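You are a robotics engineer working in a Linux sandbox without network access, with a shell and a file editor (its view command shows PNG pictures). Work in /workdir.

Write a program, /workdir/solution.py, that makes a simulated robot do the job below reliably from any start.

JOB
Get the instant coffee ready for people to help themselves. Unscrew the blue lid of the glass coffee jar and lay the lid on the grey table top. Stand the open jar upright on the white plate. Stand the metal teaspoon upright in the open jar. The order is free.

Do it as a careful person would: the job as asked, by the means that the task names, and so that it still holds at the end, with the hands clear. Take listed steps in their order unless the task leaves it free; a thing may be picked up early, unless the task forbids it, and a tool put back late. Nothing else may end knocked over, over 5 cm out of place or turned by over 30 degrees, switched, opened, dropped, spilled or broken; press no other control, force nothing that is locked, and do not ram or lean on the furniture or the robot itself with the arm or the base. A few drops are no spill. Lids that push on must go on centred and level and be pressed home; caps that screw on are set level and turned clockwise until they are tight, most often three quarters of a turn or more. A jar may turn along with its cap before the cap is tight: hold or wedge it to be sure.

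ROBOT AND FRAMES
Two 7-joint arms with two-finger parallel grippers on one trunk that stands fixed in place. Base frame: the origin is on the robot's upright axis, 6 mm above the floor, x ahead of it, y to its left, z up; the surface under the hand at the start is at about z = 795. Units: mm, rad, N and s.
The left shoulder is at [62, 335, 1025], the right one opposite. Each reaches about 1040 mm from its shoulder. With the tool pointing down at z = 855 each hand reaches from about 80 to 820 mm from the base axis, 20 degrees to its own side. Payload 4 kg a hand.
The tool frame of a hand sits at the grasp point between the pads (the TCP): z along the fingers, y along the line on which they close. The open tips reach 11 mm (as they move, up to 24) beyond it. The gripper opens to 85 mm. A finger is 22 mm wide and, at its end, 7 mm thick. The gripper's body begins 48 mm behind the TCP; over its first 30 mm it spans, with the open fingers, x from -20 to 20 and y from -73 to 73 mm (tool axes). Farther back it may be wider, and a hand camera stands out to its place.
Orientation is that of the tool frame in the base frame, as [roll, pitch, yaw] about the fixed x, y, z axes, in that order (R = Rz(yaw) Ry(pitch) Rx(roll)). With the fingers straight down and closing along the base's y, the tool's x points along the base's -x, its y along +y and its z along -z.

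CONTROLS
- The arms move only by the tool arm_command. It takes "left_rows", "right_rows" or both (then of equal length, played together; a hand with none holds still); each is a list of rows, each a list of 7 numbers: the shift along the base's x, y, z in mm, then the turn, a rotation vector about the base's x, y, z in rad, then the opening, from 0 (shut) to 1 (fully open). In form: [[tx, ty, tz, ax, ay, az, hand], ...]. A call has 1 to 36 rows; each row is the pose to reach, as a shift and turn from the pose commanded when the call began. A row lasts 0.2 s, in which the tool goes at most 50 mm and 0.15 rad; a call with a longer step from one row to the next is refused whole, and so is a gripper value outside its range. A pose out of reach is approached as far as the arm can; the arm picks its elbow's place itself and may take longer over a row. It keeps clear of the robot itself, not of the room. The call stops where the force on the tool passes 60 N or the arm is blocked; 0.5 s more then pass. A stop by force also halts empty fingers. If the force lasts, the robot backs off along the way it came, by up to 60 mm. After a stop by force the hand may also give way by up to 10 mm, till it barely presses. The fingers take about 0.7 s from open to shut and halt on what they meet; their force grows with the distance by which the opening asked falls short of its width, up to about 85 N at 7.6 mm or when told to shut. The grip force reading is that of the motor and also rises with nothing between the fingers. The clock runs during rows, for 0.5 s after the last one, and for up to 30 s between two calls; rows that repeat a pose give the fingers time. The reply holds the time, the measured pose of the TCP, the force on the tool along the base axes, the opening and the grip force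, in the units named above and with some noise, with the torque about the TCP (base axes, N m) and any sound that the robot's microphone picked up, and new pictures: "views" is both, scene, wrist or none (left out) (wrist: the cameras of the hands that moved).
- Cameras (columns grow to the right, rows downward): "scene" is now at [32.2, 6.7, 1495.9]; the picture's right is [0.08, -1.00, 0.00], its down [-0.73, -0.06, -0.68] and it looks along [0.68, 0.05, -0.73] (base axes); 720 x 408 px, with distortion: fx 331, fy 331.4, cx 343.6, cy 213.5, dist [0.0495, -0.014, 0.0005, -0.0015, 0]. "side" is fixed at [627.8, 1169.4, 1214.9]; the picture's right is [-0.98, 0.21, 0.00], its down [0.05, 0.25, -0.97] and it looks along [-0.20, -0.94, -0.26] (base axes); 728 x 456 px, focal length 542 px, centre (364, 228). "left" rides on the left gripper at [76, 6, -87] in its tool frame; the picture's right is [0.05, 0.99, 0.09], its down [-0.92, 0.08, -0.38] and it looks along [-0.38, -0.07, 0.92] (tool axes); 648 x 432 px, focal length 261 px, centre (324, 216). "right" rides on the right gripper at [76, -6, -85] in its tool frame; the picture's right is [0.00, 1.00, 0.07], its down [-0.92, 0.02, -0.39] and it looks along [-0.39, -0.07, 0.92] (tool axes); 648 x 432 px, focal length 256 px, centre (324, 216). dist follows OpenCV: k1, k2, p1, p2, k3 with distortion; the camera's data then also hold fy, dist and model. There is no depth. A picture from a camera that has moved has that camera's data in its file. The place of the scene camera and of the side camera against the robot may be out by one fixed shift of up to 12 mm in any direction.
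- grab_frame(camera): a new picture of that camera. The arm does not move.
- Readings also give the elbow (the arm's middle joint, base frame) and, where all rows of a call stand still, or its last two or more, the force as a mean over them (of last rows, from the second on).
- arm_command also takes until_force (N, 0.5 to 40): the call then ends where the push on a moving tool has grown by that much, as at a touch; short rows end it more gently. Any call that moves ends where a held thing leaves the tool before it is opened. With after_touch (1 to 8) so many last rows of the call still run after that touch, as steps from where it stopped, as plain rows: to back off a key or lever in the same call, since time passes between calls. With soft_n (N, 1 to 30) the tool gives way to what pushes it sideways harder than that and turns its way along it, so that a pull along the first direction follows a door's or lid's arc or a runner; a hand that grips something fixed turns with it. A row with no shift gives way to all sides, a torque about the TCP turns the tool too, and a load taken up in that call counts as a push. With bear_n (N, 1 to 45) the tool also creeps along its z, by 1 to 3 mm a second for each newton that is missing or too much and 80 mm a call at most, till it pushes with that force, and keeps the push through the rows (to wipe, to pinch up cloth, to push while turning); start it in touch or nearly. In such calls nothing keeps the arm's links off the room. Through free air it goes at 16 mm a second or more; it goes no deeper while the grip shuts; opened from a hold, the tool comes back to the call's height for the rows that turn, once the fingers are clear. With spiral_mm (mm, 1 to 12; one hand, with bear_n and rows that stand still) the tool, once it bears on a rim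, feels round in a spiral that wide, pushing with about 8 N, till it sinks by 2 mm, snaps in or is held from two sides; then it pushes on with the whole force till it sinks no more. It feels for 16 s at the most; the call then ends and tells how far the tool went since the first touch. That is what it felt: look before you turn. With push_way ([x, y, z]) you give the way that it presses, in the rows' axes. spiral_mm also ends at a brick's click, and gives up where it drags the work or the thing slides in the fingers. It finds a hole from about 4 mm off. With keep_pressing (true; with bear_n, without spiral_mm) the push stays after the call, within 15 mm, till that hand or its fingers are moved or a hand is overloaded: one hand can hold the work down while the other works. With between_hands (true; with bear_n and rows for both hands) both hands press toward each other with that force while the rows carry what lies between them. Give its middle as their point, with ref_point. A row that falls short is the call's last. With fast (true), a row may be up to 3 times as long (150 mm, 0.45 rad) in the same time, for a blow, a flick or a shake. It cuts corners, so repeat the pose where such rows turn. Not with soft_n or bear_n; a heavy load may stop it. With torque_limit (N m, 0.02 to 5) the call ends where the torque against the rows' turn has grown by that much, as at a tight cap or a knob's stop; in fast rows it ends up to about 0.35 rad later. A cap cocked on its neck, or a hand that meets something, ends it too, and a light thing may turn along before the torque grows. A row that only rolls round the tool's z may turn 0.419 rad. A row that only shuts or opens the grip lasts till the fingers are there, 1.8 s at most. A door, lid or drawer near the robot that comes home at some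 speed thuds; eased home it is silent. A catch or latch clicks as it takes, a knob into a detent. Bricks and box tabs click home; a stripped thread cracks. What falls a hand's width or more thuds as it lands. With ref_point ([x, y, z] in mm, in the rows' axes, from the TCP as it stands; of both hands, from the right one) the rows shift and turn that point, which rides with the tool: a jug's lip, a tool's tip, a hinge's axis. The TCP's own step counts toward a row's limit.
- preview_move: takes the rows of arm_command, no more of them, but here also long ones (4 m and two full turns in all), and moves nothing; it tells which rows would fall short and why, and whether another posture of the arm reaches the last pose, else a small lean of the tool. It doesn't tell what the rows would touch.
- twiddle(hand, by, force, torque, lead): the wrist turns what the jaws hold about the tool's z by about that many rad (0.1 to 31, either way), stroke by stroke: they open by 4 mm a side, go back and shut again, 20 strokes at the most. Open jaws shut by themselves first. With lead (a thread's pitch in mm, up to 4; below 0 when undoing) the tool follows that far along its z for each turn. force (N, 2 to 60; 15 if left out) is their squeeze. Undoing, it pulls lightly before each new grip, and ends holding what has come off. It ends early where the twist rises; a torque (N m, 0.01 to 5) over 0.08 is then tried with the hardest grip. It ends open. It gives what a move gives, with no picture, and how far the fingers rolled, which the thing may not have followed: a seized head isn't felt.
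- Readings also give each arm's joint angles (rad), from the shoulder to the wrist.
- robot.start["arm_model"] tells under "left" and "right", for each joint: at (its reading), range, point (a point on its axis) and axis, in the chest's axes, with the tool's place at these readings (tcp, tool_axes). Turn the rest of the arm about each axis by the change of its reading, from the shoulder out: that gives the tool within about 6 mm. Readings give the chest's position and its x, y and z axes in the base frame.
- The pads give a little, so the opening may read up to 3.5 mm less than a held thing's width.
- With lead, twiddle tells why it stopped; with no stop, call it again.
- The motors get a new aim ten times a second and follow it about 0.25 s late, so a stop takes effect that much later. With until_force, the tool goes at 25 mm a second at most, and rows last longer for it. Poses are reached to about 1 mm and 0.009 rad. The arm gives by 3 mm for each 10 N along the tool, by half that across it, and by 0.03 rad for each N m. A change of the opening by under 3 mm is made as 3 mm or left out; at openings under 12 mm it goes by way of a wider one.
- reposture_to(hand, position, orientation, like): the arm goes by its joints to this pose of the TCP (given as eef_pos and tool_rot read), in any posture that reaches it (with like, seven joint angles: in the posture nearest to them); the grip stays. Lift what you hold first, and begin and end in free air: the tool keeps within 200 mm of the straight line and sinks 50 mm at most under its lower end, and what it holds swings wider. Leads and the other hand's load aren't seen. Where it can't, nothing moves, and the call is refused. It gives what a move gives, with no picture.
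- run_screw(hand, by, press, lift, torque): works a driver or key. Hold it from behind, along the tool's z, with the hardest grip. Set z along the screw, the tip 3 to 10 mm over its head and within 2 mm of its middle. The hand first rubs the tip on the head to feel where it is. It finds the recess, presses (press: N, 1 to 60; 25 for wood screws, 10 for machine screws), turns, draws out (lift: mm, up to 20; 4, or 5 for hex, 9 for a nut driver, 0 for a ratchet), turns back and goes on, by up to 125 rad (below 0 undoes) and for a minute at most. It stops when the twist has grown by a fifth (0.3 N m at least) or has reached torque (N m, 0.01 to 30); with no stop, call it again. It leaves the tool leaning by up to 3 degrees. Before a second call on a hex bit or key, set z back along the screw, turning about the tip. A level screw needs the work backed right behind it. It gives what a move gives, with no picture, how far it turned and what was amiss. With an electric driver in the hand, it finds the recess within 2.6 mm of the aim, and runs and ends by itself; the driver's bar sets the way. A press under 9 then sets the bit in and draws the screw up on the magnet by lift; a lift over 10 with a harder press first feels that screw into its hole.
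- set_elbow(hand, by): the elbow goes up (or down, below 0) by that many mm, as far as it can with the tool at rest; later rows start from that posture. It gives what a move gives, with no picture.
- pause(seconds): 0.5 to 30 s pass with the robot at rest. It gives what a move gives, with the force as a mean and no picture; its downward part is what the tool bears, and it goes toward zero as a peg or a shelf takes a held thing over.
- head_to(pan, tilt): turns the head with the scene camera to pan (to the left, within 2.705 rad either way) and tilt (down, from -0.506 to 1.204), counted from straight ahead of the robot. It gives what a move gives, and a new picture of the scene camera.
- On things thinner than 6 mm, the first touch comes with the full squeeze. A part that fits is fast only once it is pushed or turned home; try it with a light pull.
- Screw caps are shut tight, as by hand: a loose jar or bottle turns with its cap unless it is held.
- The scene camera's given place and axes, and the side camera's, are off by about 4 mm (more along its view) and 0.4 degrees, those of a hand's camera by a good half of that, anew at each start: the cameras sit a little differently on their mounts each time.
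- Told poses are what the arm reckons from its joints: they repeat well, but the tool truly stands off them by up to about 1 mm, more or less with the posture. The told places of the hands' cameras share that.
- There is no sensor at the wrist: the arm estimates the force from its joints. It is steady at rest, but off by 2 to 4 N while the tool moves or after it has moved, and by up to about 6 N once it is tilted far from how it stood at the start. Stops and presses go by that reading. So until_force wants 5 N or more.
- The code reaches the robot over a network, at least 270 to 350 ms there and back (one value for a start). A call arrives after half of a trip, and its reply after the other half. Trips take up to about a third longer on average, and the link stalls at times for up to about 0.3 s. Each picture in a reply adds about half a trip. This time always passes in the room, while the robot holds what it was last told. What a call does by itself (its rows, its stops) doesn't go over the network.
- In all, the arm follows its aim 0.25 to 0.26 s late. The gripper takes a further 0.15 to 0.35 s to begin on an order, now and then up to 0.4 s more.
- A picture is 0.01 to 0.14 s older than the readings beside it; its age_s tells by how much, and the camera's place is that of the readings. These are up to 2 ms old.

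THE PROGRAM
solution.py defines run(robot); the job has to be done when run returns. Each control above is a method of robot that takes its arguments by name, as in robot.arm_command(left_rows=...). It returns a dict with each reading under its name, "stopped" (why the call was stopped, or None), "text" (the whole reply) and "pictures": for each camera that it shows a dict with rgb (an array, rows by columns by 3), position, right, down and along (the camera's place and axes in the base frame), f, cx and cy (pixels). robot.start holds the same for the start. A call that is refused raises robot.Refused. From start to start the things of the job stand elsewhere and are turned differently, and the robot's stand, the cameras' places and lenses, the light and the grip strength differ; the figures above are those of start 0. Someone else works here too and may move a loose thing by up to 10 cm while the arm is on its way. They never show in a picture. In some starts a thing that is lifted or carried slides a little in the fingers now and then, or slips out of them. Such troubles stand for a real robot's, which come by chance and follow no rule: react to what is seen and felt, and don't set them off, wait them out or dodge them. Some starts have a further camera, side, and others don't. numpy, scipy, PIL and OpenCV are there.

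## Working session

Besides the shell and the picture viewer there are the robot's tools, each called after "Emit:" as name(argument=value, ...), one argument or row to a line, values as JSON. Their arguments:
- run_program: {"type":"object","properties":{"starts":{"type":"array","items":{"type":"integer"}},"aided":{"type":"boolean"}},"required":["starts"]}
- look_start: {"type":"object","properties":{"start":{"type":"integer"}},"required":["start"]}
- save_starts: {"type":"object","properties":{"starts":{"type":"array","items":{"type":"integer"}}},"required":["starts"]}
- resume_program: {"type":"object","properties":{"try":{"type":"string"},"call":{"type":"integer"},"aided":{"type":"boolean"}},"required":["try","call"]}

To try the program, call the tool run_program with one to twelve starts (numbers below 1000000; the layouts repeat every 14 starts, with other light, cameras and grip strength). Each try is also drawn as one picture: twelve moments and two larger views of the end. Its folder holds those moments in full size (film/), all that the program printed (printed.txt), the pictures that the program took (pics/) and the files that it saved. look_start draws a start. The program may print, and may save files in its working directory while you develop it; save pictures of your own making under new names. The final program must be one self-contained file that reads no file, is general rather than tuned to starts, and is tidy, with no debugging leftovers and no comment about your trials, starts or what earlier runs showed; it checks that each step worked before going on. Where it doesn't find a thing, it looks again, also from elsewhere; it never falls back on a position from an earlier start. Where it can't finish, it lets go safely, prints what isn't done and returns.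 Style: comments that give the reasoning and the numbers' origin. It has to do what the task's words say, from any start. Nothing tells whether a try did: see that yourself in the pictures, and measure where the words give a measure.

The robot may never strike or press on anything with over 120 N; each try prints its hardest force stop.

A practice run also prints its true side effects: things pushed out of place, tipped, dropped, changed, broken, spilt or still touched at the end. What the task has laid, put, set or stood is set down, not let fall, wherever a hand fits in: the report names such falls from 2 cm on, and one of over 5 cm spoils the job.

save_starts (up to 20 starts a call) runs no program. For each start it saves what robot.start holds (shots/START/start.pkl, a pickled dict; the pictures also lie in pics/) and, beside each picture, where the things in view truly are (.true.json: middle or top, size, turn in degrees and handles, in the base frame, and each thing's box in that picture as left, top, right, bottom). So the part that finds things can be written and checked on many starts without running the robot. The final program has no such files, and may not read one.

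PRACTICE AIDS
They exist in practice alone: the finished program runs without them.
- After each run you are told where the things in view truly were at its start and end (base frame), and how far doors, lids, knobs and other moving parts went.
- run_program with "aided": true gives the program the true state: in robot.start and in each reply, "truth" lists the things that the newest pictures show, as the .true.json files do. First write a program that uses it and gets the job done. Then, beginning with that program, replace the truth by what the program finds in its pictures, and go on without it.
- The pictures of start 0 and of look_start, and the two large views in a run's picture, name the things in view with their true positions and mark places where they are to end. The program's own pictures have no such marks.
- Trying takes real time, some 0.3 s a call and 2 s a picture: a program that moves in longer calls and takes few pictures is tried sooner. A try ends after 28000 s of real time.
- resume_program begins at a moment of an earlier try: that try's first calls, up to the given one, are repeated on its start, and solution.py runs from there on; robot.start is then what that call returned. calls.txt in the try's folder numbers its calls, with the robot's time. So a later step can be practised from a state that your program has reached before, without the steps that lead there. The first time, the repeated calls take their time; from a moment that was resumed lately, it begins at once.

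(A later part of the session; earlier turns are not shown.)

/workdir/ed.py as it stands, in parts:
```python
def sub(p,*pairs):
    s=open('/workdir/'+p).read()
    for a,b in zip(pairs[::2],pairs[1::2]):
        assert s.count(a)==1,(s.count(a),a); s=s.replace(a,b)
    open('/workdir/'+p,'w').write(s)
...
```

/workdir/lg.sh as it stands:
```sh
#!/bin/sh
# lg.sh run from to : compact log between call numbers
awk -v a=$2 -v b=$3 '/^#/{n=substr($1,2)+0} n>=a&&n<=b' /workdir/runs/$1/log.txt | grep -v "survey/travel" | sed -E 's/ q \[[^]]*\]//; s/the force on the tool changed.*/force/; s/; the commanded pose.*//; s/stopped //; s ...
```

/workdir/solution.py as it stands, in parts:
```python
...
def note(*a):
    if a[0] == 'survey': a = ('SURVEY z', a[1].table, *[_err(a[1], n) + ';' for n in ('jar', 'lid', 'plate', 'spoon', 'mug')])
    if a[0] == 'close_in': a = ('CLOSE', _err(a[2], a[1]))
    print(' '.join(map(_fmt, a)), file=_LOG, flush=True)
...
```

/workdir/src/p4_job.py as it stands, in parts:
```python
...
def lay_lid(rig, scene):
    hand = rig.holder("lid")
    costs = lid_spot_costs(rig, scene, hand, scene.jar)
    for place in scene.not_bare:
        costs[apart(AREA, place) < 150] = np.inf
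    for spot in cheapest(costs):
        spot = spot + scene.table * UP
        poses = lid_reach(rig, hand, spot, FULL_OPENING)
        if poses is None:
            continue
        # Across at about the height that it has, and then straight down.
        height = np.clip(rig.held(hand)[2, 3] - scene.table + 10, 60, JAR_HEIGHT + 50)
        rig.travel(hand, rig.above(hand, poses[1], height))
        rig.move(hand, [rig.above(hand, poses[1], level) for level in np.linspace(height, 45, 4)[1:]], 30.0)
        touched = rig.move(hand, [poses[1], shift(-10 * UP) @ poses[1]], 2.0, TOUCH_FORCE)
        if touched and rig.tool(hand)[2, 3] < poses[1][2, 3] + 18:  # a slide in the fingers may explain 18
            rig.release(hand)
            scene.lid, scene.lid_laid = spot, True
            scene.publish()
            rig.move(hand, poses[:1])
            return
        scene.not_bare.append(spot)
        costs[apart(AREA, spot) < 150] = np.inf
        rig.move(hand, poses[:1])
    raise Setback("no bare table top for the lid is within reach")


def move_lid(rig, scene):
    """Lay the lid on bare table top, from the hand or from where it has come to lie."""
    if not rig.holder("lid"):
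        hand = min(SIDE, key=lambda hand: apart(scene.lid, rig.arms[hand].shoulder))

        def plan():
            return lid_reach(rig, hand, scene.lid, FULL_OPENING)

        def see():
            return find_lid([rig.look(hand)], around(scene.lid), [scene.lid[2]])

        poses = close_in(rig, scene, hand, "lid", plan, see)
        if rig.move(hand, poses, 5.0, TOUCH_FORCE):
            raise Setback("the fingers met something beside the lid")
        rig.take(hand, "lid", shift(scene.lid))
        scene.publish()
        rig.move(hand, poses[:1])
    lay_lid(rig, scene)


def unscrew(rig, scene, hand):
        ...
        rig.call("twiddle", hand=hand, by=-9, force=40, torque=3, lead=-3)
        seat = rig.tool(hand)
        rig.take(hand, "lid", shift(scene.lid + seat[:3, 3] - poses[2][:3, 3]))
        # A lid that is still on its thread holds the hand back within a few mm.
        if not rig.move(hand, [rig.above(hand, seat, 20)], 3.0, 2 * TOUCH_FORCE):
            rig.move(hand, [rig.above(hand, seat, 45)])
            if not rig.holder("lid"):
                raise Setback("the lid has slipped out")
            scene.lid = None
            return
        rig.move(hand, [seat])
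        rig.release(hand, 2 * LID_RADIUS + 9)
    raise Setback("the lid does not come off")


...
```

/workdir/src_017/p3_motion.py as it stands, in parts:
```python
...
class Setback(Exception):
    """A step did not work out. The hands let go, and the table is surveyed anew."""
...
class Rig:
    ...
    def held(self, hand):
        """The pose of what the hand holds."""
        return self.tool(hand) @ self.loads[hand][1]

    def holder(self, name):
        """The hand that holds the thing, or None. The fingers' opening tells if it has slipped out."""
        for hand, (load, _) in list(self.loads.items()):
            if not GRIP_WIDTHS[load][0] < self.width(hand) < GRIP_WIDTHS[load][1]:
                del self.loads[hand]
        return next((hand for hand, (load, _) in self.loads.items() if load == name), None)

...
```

```bash
cd /workdir && ./lg.sh 018_start25 0 80 200 | grep -v "^jar\|^rim\|^mug\|^lid\|pic " | cut -c1-180
```

```text
#1 t486 <module> R [490.5 -449.1 1194.5] F [0. -1.7 0.5] w 85.20 0 
table 5.50 [489.5 91.3 0. ]
clear (([630. 464. 801.] 0.54) ([774. -276. 801.] 0.05))
spoons (([248.7 230.8] -24.72 1.17) ([433.5 494.8] 92.78 0.68) ([189.3 149.7] 90.27 0.51))
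SURVEY z 795 jar [630. 464. 801.] err [0. 4. -2.]; lid [300.5 -91. 794.5] err [0.5 -1. -1.5]; plate [628. 460. 795.] err [1. 0. -1.]; spoon [248.7 230.8 795. ] err [2.7 -0.2 2. ] d
#19 t534 move_lid/close_in/travel R [299.1 -90.2 878.3] F [0.5 -1.1 0.8] w 85.20 0 
CLOSE lid [300. -91. 794.5] err [0. -1. -1.5]
#21 t538 move_lid/move R [300.6 -91.4 819.4] F [-0.5 -1.4 2. ] w 85.20 0 
#22 t540 move_lid/take/grip R [300.7 -91.3 819.8] F [-0.5 -1.4 2. ] w 65.60 43.80 
#23 t541 move_lid/move R [299.1 -90.6 878.6] F [0.7 -0.8 1.1] w 65.60 43.50 
 TRUTH lid (299 -91 868) -68 0
#24 t547 move_lid/lay_lid/travel R [558.6 192.6 887.1] F [0.2 -0.4 0.4] w 65.20 41.80 
 TRUTH lid (559 193 878) -71 4
#25 t548 move_lid/lay_lid/move R [560.1 191.6 864.4] F [-0.9 -1.6 1.3] w 65.20 41.90 
 TRUTH lid (560 192 855) -71 2
#26 t554 move_lid/lay_lid/move R [558.9 191.2 819.7] F [-0.5 -1.2 2.4] w 65.20 42 STOP in row 27 (right hand): force
 TRUTH lid (559 191 810) -72 1
#27 t556 lay_lid/release/grip R [559. 191.2 819.8] F [-0.2 -1. 1.6] w 85.20 0 
#28 t557 move_lid/lay_lid/move R [559.3 192.3 879.1] F [-0.5 -1.8 1.7] w 84.80 0.10 
#29 t562 clear_hands/travel R [490.4 -448.2 1194.8] F [0.5 -0.6 1.6] w 85.20 0.10 
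clear (([630. 464. 801.] 0.54) ([778. -280. 801.] 0.05))
spoons (([250. 229.8] -25.07 1.29) ([433.7 494.4] 92.42 0.68) ([190.4 131.1] 89.91 0.60))
SURVEY z 795 jar [630. 464. 801.] err [0. 4. -2.]; lid [560.2 191.2 793.8] err [1.2 0.2 -2.2]; plate [628. 460. 795.] err [1. 0. -1.]; spoon [250. 229.8 795. ] err [4. -1.2 2. ] dy
#47 t607 reach_spoon/close_in/travel R [247.1 231.8 911.8] F [-1. -2.4 2. ] w 84.80 0 
spoons (([246.8 231.7] -20.78 1.20) ([331.6 196.7] 156.72 0.24))
CLOSE spoon [246.8 231.7 795. ] err [0.8 0.7 2. ] dyaw 3
#49 t611 pick_spoon/grip R [247.4 231.7 912.1] F [-1. -2.5 2. ] w 22 0.10 
#50 t612 pick_spoon/travel R [244.7 232.9 911.1] F [-1.4 -1.6 1.4] w 22 0.10 
#51 t614 pick_spoon/move R [246.7 232.2 860.1] F [-1.1 -1.3 2.4] w 22 0.10 
#52 t616 pick_spoon/move R [246.3 233.1 841. ] F [-1.7 -2.1 2.4] w 22 0.30 
#53 t619 pick_spoon/feel/move R [246.5 233.5 823.2] F [-1.3 -2.2 2.9] w 22 0.50 STOP in row 13 (right hand): force
#54 t620 pick_spoon/move R [246.2 232.8 824.8] F [-0.9 -2.3 1.6] w 22 0 
#55 t622 pick_spoon/take/grip R [246.1 232.9 824.7] F [-0.9 -2.3 1.4] w 6.80 43.40 
#56 t624 pick_spoon/move R [246.2 232.1 912.1] F [-0.3 -1.4 1.7] w 6.80 43.20 
 TRUTH teaspoon (247 231 892) -21 177
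#57 t628 pass_spoon/travel R [501.7 -19.9 911.6] F [-1.2 -0.9 0.7] w 6.80 43 
 TRUTH teaspoon (501 -6 897) -90 132
#58 t630 pass_spoon/grip L [490.5 448.8 1195.1] F [-2.2 0.4 -1.3] w 39.60 0 
#59 t633 pass_spoon/travel L [500.2 113.5 1013.2] F [1. 0.5 0.7] w 39.60 0.10 
#60 t634 pass_spoon/move L [499.6 73.9 970.3] F [-1.2 0.4 1.7] w 39.60 0.20 
#61 t637 pass_spoon/move L [500.1 45.6 941.9] F [1.1 0.9 1.3] w 39.60 0.20 
#62 t639 pass_spoon/take/grip L [499.6 42.1 945.9] F [-2. -4.3 5.8] w 3.20 38.50 
 TRUTH teaspoon (501 -4 895) -90 136
#63 t642 pass_spoon/release/grip R [500.7 -16.2 906.9] F [-1.2 -0.8 0.4] w 40 0.10 
 TRUTH teaspoon (501 2 889) -90 134
#64 t644 pass_spoon/move R [502.8 -113.3 962.4] F [-1.1 -0.3 0.7] w 40 0.10 
#65 t648 pass_spoon/travel R [490.8 -448.6 1195.6] F [0.7 -2.3 1.1] w 40 0.10 
#66 t652 stand_spoon/travel L [600. 452.9 1217. ] F [-1.2 -0.5 -1.1] w 2.80 38.10 
 TRUTH teaspoon (617 463 1147) 18 88
#67 t653 stand_spoon/travel L [621.4 458.8 1132.1] F [-1.1 -2.3 0.6] w 2.80 38.10 
 TRUTH teaspoon (628 466 1060) 24 89
#68 t657 sight_spoon/watch/travel R [573.4 244.5 1221.2] F [-1.1 -0.9 -0.3] w 40 0 
held (([-10.6 -33.1] -0) ([-11.2 -15.5] -0) ([-1.1 -12.2] 0) ([-11.6 -0.8] 0.05) ([-7.5 -2.2] 0.09) ([1.8 2.4] 0.03) ([-7.1 8.8] 0.02) ([-11.1 17.2] 0.02) ([-17.2 25.4] 0.02))
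clear (([630. 460. 801.] 0.72))
CLOSE jar [630. 462. 801.] err [0. 2. -2.]
#71 t660 stand_spoon/move L [619. 456.9 1132. ] F [-1.1 -1. -1.3] w 2.80 38.20 
 TRUTH teaspoon (625 464 1060) 20 89
#72 t664 stand_spoon/lower_spoon/move L [635.5 461.1 1073. ] F [-0.3 -0.9 1.3] w 2.80 38.50 
 TRUTH teaspoon (634 467 1000) 156 89
clear (([630. 460. 801.] 0.65))
CLOSE jar [630. 461. 801.] err [0. 1. -2.]
#74 t671 stand_spoon/lower_spoon/move L [635.7 457. 958.1] F [-0.9 -1. 1.2] w 2.80 38.10 
 TRUTH teaspoon (634 463 885) 160 89
#75 t673 lower_spoon/release/grip L [635.7 457. 958.3] F [-1.3 -1.4 0.7] w 10 0.10 
#76 t678 stand_spoon/move L [619.1 457.2 1132.2] F [0.3 -1.1 0. ] w 10 0.20 
#77 t682 clear_hands/travel R [490.1 -449.4 1195.2] F [2. -0.2 1.4] w 40 0.10 
#78 t684 clear_hands/release/grip R [490.9 -448.5 1194.9] F [0.6 -0.2 0.1] w 85.20 0 
#79 t688 clear_hands/travel L [490. 449. 1195.7] F [-1.2 -0.2 -0.4] w 10 0.10 
#80 t690 clear_hands/release/grip L [490.3 449. 1195.7] F [-1.1 -0.2 -0.5] w 85.20 0 
```

```bash
cd /workdir && PYTHONPATH=. python - <<'EOF'
from ed import *
sub('src/p3_motion.py','''        """The pose of what the hand holds."""
''','''        """The pose of what the hand holds."""
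        if hand not in self.loads:
            raise Setback(f"the {hand} hand has lost what it held")
''')
sub('src/p4_job.py','''            if not rig.holder("lid"):
                raise Setback("the lid has slipped out")
            scene.lid = None
''','''            scene.lid = None
''','''    hand = rig.holder("lid")
    costs =''','''    hand = rig.holder("lid")
    if not hand:
        raise Setback("the lid has slipped out")
    costs =''')
EOF
cat > fin.sh <<'EOF'
#!/bin/sh
cd /workdir; cat src/p[0-9]*.py | grep -v '^ *note(' > solution.py; python -m py_compile solution.py; awk 'length>120{print FILENAME": "FNR": "length}' solution.py; python -m pyflakes solution.py 2>/dev/null; wc -l solution.py
EOF
chmod +x fin.sh; ./fin.sh; awk 'length>120{print FNR": "$0}' solution.py; ./mk.sh
```

```text
solution.py: 522: 122
solution.py: 1432: 121
solution.py: 1608: 123
1650 solution.py
522:         lines = np.histogram(places @ heading(angle), len(offsets), (offsets[0] - 2, offsets[-1] + 2), weights=weights)[0]
1432:         return next((pose for pose, score in found if score > (0.045 if apart(pose[:3, 3], spot) < 10 else 0.065)), None)
1608:         ("lid", "the lid was not laid on the table top", scene.lid_on_table(), opened and scene.lid is not None, move_lid),
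```

Emit:
run_program(
  starts=[34,35,36,37,38,39,40,41,42,43],
  aided=true,
)

```text
start 34: the program ran to its end; ended at 420 s after 141 calls; force stops 0; side effects: none; picture: runs/019_start34/film.png
truly, at the start (base frame, mm): coffee jar middle [743.0, -47.0, 889.0], turned -55.0 degrees; sorting table top top [529.0, 14.0, 808.0], turned -93.0 degrees; side plate middle [748.0, 311.0, 817.0], turned -140.0 degrees; teaspoon middle [665.0, -260.0, 815.0], turned -125.0 degrees; requisition form middle [415.0, 150.0, 808.0], its own corners [[290.0, 274.0, 808.0], [264.0, 59.0, 808.0], [541.0, 26.0, 808.0], [567.0, 241.0, 808.0]], 100% lying open; original contract middle [405.0, -110.0, 809.0], turned -94.0 degrees
truly, at the end (base frame, mm): coffee jar middle [753.0, 313.0, 895.0], turned -48.0 degrees; sorting table top top [529.0, 14.0, 808.0], turned -93.0 degrees; side plate middle [748.0, 311.0, 817.0], turned -140.0 degrees; teaspoon middle [758.0, 308.0, 900.0], turned -26.0 degrees; mug middle [657.0, -447.0, 855.0], turned -36.0 degrees; blank paper block middle [386.0, -443.0, 822.0], turned -93.0 degrees; circular middle [429.0, 420.0, 808.0], its own corners [[289.0, 527.0, 808.0], [290.0, 311.0, 808.0], [569.0, 312.0, 808.0], [568.0, 528.0, 808.0]], 100% lying open
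Setback: the jar is not where it was
Done: the lid lies on the table, and the jar stands on the plate with the spoon in it.
calls 141 real 803 cpu 46

start 35: the program ran to its end; ended at 400 s after 149 calls; force stops 0; side effects: none; picture: runs/019_start35/film.png
truly, at the start (base frame, mm): coffee jar middle [638.0, -32.0, 882.0], turned -80.0 degrees; sorting table top top [543.0, -26.0, 800.0], turned -89.0 degrees; side plate middle [746.0, 177.0, 810.0], turned 36.0 degrees; teaspoon middle [661.0, -301.0, 807.0], turned 8.0 degrees; lid middle [638.0, -32.0, 954.0], turned -39.0 degrees; requisition form middle [421.0, 102.0, 800.0], its own corners [[288.0, 217.0, 800.0], [276.0, 2.0, 800.0], [555.0, -13.0, 800.0], [566.0, 203.0, 800.0]], 100% lying open; original contract middle [427.0, -230.0, 802.0], turned -87.0 degrees; circular middle [417.0, 372.0, 800.0], its own corners [[270.0, 470.0, 800.0], [285.0, 255.0, 800.0], [563.0, 274.0, 800.0], [548.0, 490.0, 800.0]], 100% lying open
truly, at the end (base frame, mm): coffee jar middle [745.0, 177.0, 888.0], turned -55.0 degrees; sorting table top top [543.0, -26.0, 800.0], turned -89.0 degrees; side plate middle [746.0, 177.0, 810.0], turned 36.0 degrees; teaspoon middle [747.0, 167.0, 891.0], turned -18.0 degrees; blank paper block middle [426.0, -491.0, 815.0], turned -98.0 degrees; circular middle [417.0, 372.0, 800.0], its own corners [[270.0, 470.0, 800.0], [285.0, 255.0, 800.0], [563.0, 274.0, 800.0], [548.0, 490.0, 800.0]], 100% lying open; mug middle [712.0, -493.0, 848.0], turned -148.0 degrees
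Setback: stopped (right hand): the held thing left the tool; the commanded pose is now the measured one
Done: the lid lies on the table, and the jar stands on the plate with the spoon in it.
calls 149 real 799 cpu 40

start 36: the program ran to its end; ended at 768 s after 304 calls; force stops 0; side effects: none; picture: runs/019_start36/film.png
truly, at the start (base frame, mm): coffee jar middle [757.0, -219.0, 872.0], turned -164.0 degrees; sorting table top top [496.0, -26.0, 790.0], turned -94.0 degrees; side plate middle [691.0, -9.0, 800.0], turned -67.0 degrees; teaspoon middle [599.0, -363.0, 797.0], turned 166.0 degrees; blank paper block middle [342.0, -459.0, 805.0], turned -90.0 degrees; requisition form middle [384.0, 111.0, 791.0], its own corners [[260.0, 237.0, 791.0], [231.0, 23.0, 791.0], [508.0, -14.0, 791.0], [536.0, 200.0, 791.0]], 100% lying open; original contract middle [365.0, -164.0, 792.0], turned -91.0 degrees; mug middle [637.0, -476.0, 838.0], turned -144.0 degrees; lid middle [757.0, -219.0, 944.0], turned -164.0 degrees
truly, at the end (base frame, mm): coffee jar middle [690.0, -6.0, 878.0], turned -138.0 degrees; sorting table top top [496.0, -26.0, 790.0], turned -94.0 degrees; side plate middle [691.0, -9.0, 800.0], turned -67.0 degrees; teaspoon middle [597.0, -454.0, 798.0], turned -144.0 degrees; mug middle [637.0, -476.0, 838.0], turned -144.0 degrees; blank paper block middle [341.0, -459.0, 805.0], turned -90.0 degrees; circular middle [401.0, 381.0, 791.0], its own corners [[262.0, 490.0, 791.0], [260.0, 274.0, 791.0], [539.0, 271.0, 791.0], [541.0, 487.0, 791.0]], 100% lying open
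Setback: the left hand missed the spoon
Setback: the left hand missed the spoon
Setback: the left hand missed the spoon
Setback: the left hand missed the spoon
Setback: the left hand missed the spoon
Setback: the left hand missed the spoon
Not done: the spoon was not stood in the jar
calls 304 real 1723 cpu 69

start 37: the program ran to its end; ended at 355 s after 118 calls; force stops 0; side effects: none; picture: runs/019_start37/film.png
truly, at the start (base frame, mm): coffee jar middle [632.0, -65.0, 872.0], turned -165.0 degrees; sorting table top top [454.0, -9.0, 790.0], turned -91.0 degrees; side plate middle [646.0, 331.0, 800.0], turned -25.0 degrees; teaspoon middle [601.0, -222.0, 797.0], turned 165.0 degrees; lid middle [632.0, -65.0, 944.0], turned -85.0 degrees; original contract middle [405.0, -151.0, 792.0], turned -97.0 degrees; requisition form middle [336.0, 123.0, 790.0], its own corners [[206.0, 242.0, 790.0], [188.0, 27.0, 790.0], [466.0, 4.0, 790.0], [484.0, 219.0, 790.0]], 100% lying open
truly, at the end (base frame, mm): coffee jar middle [649.0, 329.0, 878.0], turned -143.0 degrees; sorting table top top [454.0, -9.0, 790.0], turned -91.0 degrees; side plate middle [646.0, 331.0, 800.0], turned -25.0 degrees; teaspoon middle [648.0, 319.0, 882.0], turned -47.0 degrees; blank paper block middle [378.0, -471.0, 805.0], turned -89.0 degrees; mug middle [665.0, -424.0, 838.0], turned -136.0 degrees; lid middle [581.0, -310.0, 803.0], turned -37.0 degrees; circular middle [340.0, 393.0, 790.0], its own corners [[196.0, 496.0, 790.0], [204.0, 280.0, 790.0], [483.0, 290.0, 790.0], [475.0, 506.0, 790.0]], 100% lying open
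Done: the lid lies on the table, and the jar stands on the plate with the spoon in it.
calls 118 real 768 cpu 34

start 38: the program ran to its end; ended at 340 s after 121 calls; force stops 0; side effects: none; picture: runs/019_start38/film.png
truly, at the start (base frame, mm): coffee jar middle [724.0, -105.0, 881.0], turned 75.0 degrees; sorting table top top [621.0, -125.0, 800.0], turned -85.0 degrees; side plate middle [751.0, 166.0, 809.0], turned 43.0 degrees; teaspoon middle [849.0, -149.0, 807.0], turned -95.0 degrees; lid middle [724.0, -105.0, 953.0], turned 75.0 degrees; requisition form middle [490.0, -7.0, 800.0], its own corners [[348.0, 98.0, 800.0], [353.0, -118.0, 800.0], [632.0, -111.0, 800.0], [627.0, 104.0, 800.0]], 100% lying open; original contract middle [608.0, -311.0, 801.0], turned -90.0 degrees; circular middle [465.0, 262.0, 800.0], its own corners [[312.0, 349.0, 800.0], [343.0, 135.0, 800.0], [619.0, 175.0, 800.0], [588.0, 389.0, 800.0]], 100% lying open
truly, at the end (base frame, mm): coffee jar middle [750.0, 165.0, 887.0], turned 53.0 degrees; sorting table top top [621.0, -125.0, 800.0], turned -85.0 degrees; side plate middle [751.0, 166.0, 809.0], turned 43.0 degrees; teaspoon middle [751.0, 157.0, 892.0], turned -67.0 degrees; blank paper block middle [594.0, -572.0, 814.0], turned -94.0 degrees; lid middle [658.0, 322.0, 812.0], turned 38.0 degrees; original contract middle [608.0, -311.0, 801.0], turned -90.0 degrees; circular middle [465.0, 262.0, 800.0], its own corners [[312.0, 349.0, 800.0], [343.0, 135.0, 800.0], [619.0, 175.0, 800.0], [588.0, 389.0, 800.0]], 100% lying open
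Done: the lid lies on the table, and the jar stands on the plate with the spoon in it.
calls 121 real 706 cpu 29

start 39: the program ran to its end; ended at 541 s after 201 calls; force stops 0; side effects: none; picture: runs/019_start39/film.png
truly, at the start (base frame, mm): coffee jar middle [713.0, 47.0, 878.0], turned -147.0 degrees; sorting table top top [492.0, 92.0, 796.0], turned -85.0 degrees; side plate middle [627.0, 460.0, 806.0], turned -12.0 degrees; teaspoon middle [762.0, -126.0, 803.0], turned -53.0 degrees; requisition form middle [361.0, 210.0, 797.0], its own corners [[219.0, 315.0, 797.0], [224.0, 99.0, 797.0], [503.0, 106.0, 797.0], [498.0, 322.0, 797.0]], 100% lying open; original contract middle [494.0, -38.0, 798.0], turned -79.0 degrees; lid middle [713.0, 47.0, 950.0], turned -128.0 degrees; blank paper block middle [515.0, -310.0, 811.0], turned -78.0 degrees; circular middle [335.0, 479.0, 797.0], its own corners [[182.0, 566.0, 797.0], [213.0, 352.0, 797.0], [489.0, 393.0, 797.0], [458.0, 606.0, 797.0]], 100% lying open
truly, at the end (base frame, mm): coffee jar middle [623.0, 460.0, 884.0], turned -121.0 degrees; sorting table top top [492.0, 92.0, 796.0], turned -85.0 degrees; side plate middle [627.0, 460.0, 806.0], turned -12.0 degrees; teaspoon middle [624.0, 454.0, 889.0], turned -73.0 degrees; blank paper block middle [515.0, -310.0, 811.0], turned -78.0 degrees; circular middle [335.0, 479.0, 797.0], its own corners [[182.0, 566.0, 797.0], [213.0, 352.0, 797.0], [489.0, 393.0, 797.0], [458.0, 606.0, 797.0]], 100% lying open
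Setback: stopped (right hand): the held thing left the tool; the commanded pose is now the measured one
Setback: the spoon is not where it was
Setback: the spoon is not where it was
Setback: no hand can get at the spoon
Setback: the spoon was not picked up
Setback: the spoon is not where it was
Setback: no hand can get at the spoon
Setback: the spoon is not where it was
Setback: the spoon was not picked up
Done: the lid lies on the table, and the jar stands on the plate with the spoon in it.
calls 201 real 1146 cpu 78

start 40: the program ran to its end; ended at 685 s after 261 calls; force stops 0; side effects: none; picture: runs/019_start40/film.png
truly, at the start (base frame, mm): coffee jar middle [724.0, -82.0, 877.0], turned -116.0 degrees; sorting table top top [610.0, -96.0, 796.0], turned -97.0 degrees; side plate middle [804.0, 267.0, 806.0], turned 74.0 degrees; teaspoon middle [770.0, -281.0, 803.0], turned 128.0 degrees; original contract middle [508.0, -266.0, 798.0], turned -118.0 degrees; lid middle [724.0, -82.0, 950.0], turned -72.0 degrees; requisition form middle [507.0, 47.0, 796.0], its own corners [[391.0, 180.0, 796.0], [349.0, -32.0, 796.0], [623.0, -85.0, 796.0], [665.0, 127.0, 796.0]], 100% lying open
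truly, at the end (base frame, mm): coffee jar middle [807.0, 270.0, 883.0], turned -92.0 degrees; sorting table top top [610.0, -96.0, 796.0], turned -97.0 degrees; side plate middle [804.0, 267.0, 806.0], turned 74.0 degrees; teaspoon middle [807.0, 264.0, 892.0], turned -85.0 degrees; blank paper block middle [418.0, -545.0, 811.0], turned -98.0 degrees; circular middle [540.0, 315.0, 796.0], its own corners [[408.0, 433.0, 796.0], [393.0, 217.0, 796.0], [672.0, 198.0, 796.0], [687.0, 413.0, 796.0]], 100% lying open; original contract middle [508.0, -266.0, 798.0], turned -118.0 degrees; mug middle [713.0, -593.0, 843.0], turned -46.0 degrees
Setback: the jar is not where it was
Setback: the jar is not where it was
Setback: stopped (left hand): the held thing left the tool; the commanded pose is now the measured one
Setback: stopped in row 5 (right hand): the held thing left the tool; the commanded pose is now the measured one
Setback: stopped in row 5 (right hand): the held thing left the tool; the commanded pose is now the measured one
Done: the lid lies on the table, and the jar stands on the plate with the spoon in it.
calls 261 real 1411 cpu 89

start 41: the program ran to its end; ended at 487 s after 171 calls; force stops 0; side effects: none; picture: runs/019_start41/film.png
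truly, at the start (base frame, mm): coffee jar middle [684.0, -80.0, 883.0], turned -60.0 degrees; sorting table top top [513.0, 0.0, 801.0], turned -94.0 degrees; side plate middle [717.0, 375.0, 811.0], turned 169.0 degrees; teaspoon middle [603.0, -205.0, 808.0], turned 82.0 degrees; lid middle [684.0, -80.0, 955.0], turned -46.0 degrees; requisition form middle [404.0, 139.0, 802.0], its own corners [[282.0, 266.0, 802.0], [250.0, 53.0, 802.0], [526.0, 12.0, 802.0], [558.0, 225.0, 802.0]], 100% lying open; original contract middle [422.0, -108.0, 803.0], turned -95.0 degrees; circular middle [425.0, 408.0, 802.0], its own corners [[288.0, 520.0, 802.0], [283.0, 304.0, 802.0], [562.0, 297.0, 802.0], [567.0, 512.0, 802.0]], 100% lying open; blank paper block middle [380.0, -446.0, 816.0], turned -101.0 degrees
truly, at the end (base frame, mm): coffee jar middle [718.0, 376.0, 889.0], turned -37.0 degrees; sorting table top top [513.0, 0.0, 801.0], turned -94.0 degrees; side plate middle [717.0, 375.0, 811.0], turned 169.0 degrees; teaspoon middle [724.0, 373.0, 896.0], turned -115.0 degrees; blank paper block middle [380.0, -446.0, 816.0], turned -101.0 degrees; circular middle [425.0, 408.0, 802.0], its own corners [[288.0, 520.0, 802.0], [283.0, 304.0, 802.0], [562.0, 297.0, 802.0], [567.0, 512.0, 802.0]], 100% lying open; mug middle [717.0, -366.0, 849.0], turned -90.0 degrees
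Setback: the jar has been moved
Setback: the right hand missed the spoon
Done: the lid lies on the table, and the jar stands on the plate with the spoon in it.
calls 171 real 1124 cpu 61

start 42: the program ran to its end; ended at 607 s after 233 calls; force stops 0; side effects: none; picture: runs/019_start42/film.png
truly, at the start (base frame, mm): coffee jar middle [738.0, 64.0, 876.0], turned -178.0 degrees; sorting table top top [524.0, 60.0, 795.0], turned -85.0 degrees; side plate middle [694.0, 361.0, 804.0], turned 163.0 degrees; teaspoon middle [661.0, -61.0, 802.0], turned 92.0 degrees; requisition form middle [394.0, 180.0, 795.0], its own corners [[253.0, 287.0, 795.0], [255.0, 71.0, 795.0], [534.0, 74.0, 795.0], [532.0, 290.0, 795.0]], 100% lying open; original contract middle [461.0, -126.0, 796.0], turned -76.0 degrees; circular middle [372.0, 449.0, 795.0], its own corners [[220.0, 538.0, 795.0], [248.0, 324.0, 795.0], [525.0, 361.0, 795.0], [496.0, 575.0, 795.0]], 100% lying open
truly, at the end (base frame, mm): coffee jar middle [697.0, 357.0, 882.0], turned -172.0 degrees; sorting table top top [524.0, 60.0, 795.0], turned -85.0 degrees; side plate middle [694.0, 361.0, 804.0], turned 163.0 degrees; teaspoon middle [692.0, 350.0, 889.0], turned 0.0 degrees; blank paper block middle [422.0, -409.0, 809.0], turned -89.0 degrees; circular middle [372.0, 449.0, 795.0], its own corners [[220.0, 538.0, 795.0], [248.0, 324.0, 795.0], [525.0, 361.0, 795.0], [496.0, 575.0, 795.0]], 100% lying open
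Setback: no bare table top for the lid is within reach
Setback: stopped (right hand): the held thing left the tool; the commanded pose is now the measured one
Done: the lid lies on the table, and the jar stands on the plate with the spoon in it.
calls 233 real 1459 cpu 63

start 43: the program ran to its end; ended at 350 s after 122 calls; force stops 0; side effects: none; picture: runs/019_start43/film.png
truly, at the start (base frame, mm): coffee jar middle [573.0, 147.0, 885.0], turned -58.0 degrees; sorting table top top [462.0, -41.0, 803.0], turned -89.0 degrees; side plate middle [636.0, 339.0, 813.0], turned 102.0 degrees; teaspoon middle [623.0, -104.0, 810.0], turned -3.0 degrees; lid middle [572.0, 147.0, 957.0], turned -58.0 degrees; original contract middle [393.0, -192.0, 805.0], turned -87.0 degrees; requisition form middle [340.0, 88.0, 803.0], its own corners [[207.0, 203.0, 803.0], [195.0, -12.0, 804.0], [473.0, -28.0, 803.0], [486.0, 187.0, 803.0]], 100% lying open; circular middle [337.0, 358.0, 803.0], its own corners [[191.0, 456.0, 803.0], [205.0, 241.0, 803.0], [483.0, 259.0, 803.0], [470.0, 474.0, 803.0]], 100% lying open
truly, at the end (base frame, mm): coffee jar middle [634.0, 339.0, 891.0], turned -39.0 degrees; sorting table top top [462.0, -41.0, 803.0], turned -89.0 degrees; side plate middle [636.0, 339.0, 813.0], turned 102.0 degrees; teaspoon middle [634.0, 333.0, 894.0], turned -105.0 degrees; blank paper block middle [366.0, -436.0, 818.0], turned -84.0 degrees; mug middle [715.0, -423.0, 851.0], turned -64.0 degrees; circular middle [337.0, 358.0, 803.0], its own corners [[191.0, 456.0, 803.0], [205.0, 241.0, 803.0], [483.0, 259.0, 803.0], [470.0, 474.0, 803.0]], 100% lying open
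Done: the lid lies on the table, and the jar stands on the plate with the spoon in it.
calls 122 real 783 cpu 32
```

```bash
cd /workdir && ./lg.sh 019_start36 60 150 200 | grep -v "^jar\|^rim\|^mug\|^lid\|pic \|clear_hands" | sed -E 's/^SURVEY.*; spoon/SURVEY spoon/' | cut -c1-170
```

```text
spoons (([598.9 -359. ] 166.93 0.87) ([498.8 374. ] 83.20 0.64) ([462.5 -158.2] -87.14 0.41))
SURVEY spoon [598.9 -359. 794. ] err [-0.1 4. 4. ] dyaw 1; mug [651.5 
#71 t224 reach_spoon/close_in/travel R [607.1 -358.7 907.3] F [-1.9 0.6 1.8] w 85.10 0.10 
spoons (([601.3 -363.5] 166.21 1.49) ([512.2 -349. ] -4.30 0.41) ([597.5 -469.5] -14.51 0.24))
CLOSE spoon [601.3 -363.5 794. ] err [2.3 -0.5 4. ] dyaw 0
#73 t228 pick_spoon/grip R [607. -359. 907.8] F [-1.9 0.6 1.9] w 21.80 0.10 
#74 t229 pick_spoon/travel R [607.9 -363.4 909.1] F [-1.3 0.7 1.7] w 21.80 0.10 
#75 t231 pick_spoon/move R [607.6 -365.2 856.2] F [-0.1 0.8 1.5] w 21.80 0.10 
#76 t232 pick_spoon/move R [608.5 -366.4 839.8] F [0.1 1. 1.2] w 21.80 0 
 TRUTH teaspoon (675 -380 797) 166 0
#77 t236 pick_spoon/feel/move R [608.5 -366. 815.6] F [0.1 0.6 2.3] w 21.80 0.10 STOP in row 15 (right hand): force
 TRUTH teaspoon (675 -364 814) -180 53
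#78 t237 pick_spoon/move R [608.3 -365.9 816.6] F [0.3 0.6 1. ] w 21.80 0.10 
 TRUTH teaspoon (678 -364 808) -180 52
#79 t239 pick_spoon/take/grip R [608.7 -365.4 819.3] F [-0.7 0.8 4.5] w 4.80 66.30 
 TRUTH teaspoon (678 -355 817) -169 76
#80 t241 pick_spoon/move R [608. -365.3 906.9] F [-0.9 -0.2 0.9] w 4.80 66.80 
 TRUTH teaspoon (677 -356 904) -171 76
#81 t249 pass_spoon/travel R [500.5 -11.5 912.4] F [-1.7 0.2 0.8] w 4.80 66.10 
 TRUTH teaspoon (475 35 958) -48 98
#82 t251 pass_spoon/grip L [490.4 448.9 1195.3] F [1.1 0.5 -1.4] w 40.30 0.10 
#83 t254 pass_spoon/travel L [500.4 113.7 1012.1] F [1.7 2.4 -1.9] w 40.30 0.10 
#84 t256 pass_spoon/move L [499.5 73.9 969.5] F [1.6 1.4 -2.4] w 40.30 0.10 
#85 t258 pass_spoon/move L [500.5 45.5 940.4] F [0.4 2. -1. ] w 40.30 0 
#86 t260 pass_spoon/take/grip L [501. 46.2 940.5] F [1.7 3.2 -0.7] w 0 49.90 
 TRUTH teaspoon (551 -424 1221) -152 89
 TRUTH teaspoon (392 -144 1212) -155 84
 TRUTH teaspoon (577 -124 1226) -149 92
 TRUTH teaspoon (756 -234 1229) -148 93
 TRUTH teaspoon (550 -424 1220) -152 89
SURVEY spoon None; mug [651.5 -463. 794. ] err [14.5 13. 4. ] dyaw 4;
#109 t317 pass_spoon/travel R [499.7 -11.5 912.2] F [-1.4 1.9 0.6] w 4.80 66.10 
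 TRUTH teaspoon (475 36 958) -50 98
#110 t319 pass_spoon/grip L [490.3 448.9 1195. ] F [1.3 0.9 -0.1] w 40 0 
#111 t322 pass_spoon/travel L [500. 113.7 1012.5] F [1.7 1.2 -1.5] w 40 0.10 
#112 t323 pass_spoon/move L [500.2 74.1 969.7] F [-1.3 1.4 -1.7] w 40 0.10 
#113 t326 pass_spoon/move L [499.9 45.8 940.3] F [0.2 1.3 -1.9] w 40 0.10 
#114 t327 pass_spoon/take/grip L [500. 46.3 940.4] F [0.6 2.7 -1. ] w 0 56.40 
 TRUTH teaspoon (551 -424 1221) -152 88
 TRUTH teaspoon (393 -143 1211) -154 85
 TRUTH teaspoon (578 -125 1227) -150 91
 TRUTH teaspoon (756 -234 1229) -149 92
 TRUTH teaspoon (551 -424 1221) -152 88
SURVEY spoon None; mug [651.5 -463. 794. ] err [14.5 13. 4. ] dyaw 4;
#137 t383 pass_spoon/travel R [499.8 -11.8 912. ] F [-2.7 2.6 1.6] w 4.80 66.40 
 TRUTH teaspoon (476 36 957) -50 98
#138 t385 pass_spoon/grip L [490.4 448.8 1194.8] F [1.7 0.6 -1.6] w 40 0.10 
#139 t388 pass_spoon/travel L [500.1 113.7 1011.7] F [0.9 2.7 -1.3] w 40 0 
#140 t389 pass_spoon/move L [499.9 74.4 970. ] F [0.1 1.4 -1.6] w 40 0 
#141 t392 pass_spoon/move L [500.4 44.9 940.2] F [-1.5 2.5 -0.4] w 40 0 
#142 t394 pass_spoon/take/grip L [500.7 45.8 940.9] F [1.1 4.2 -0.3] w 0 56 
 TRUTH teaspoon (551 -424 1221) -152 88
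 TRUTH teaspoon (393 -144 1211) -155 84
```

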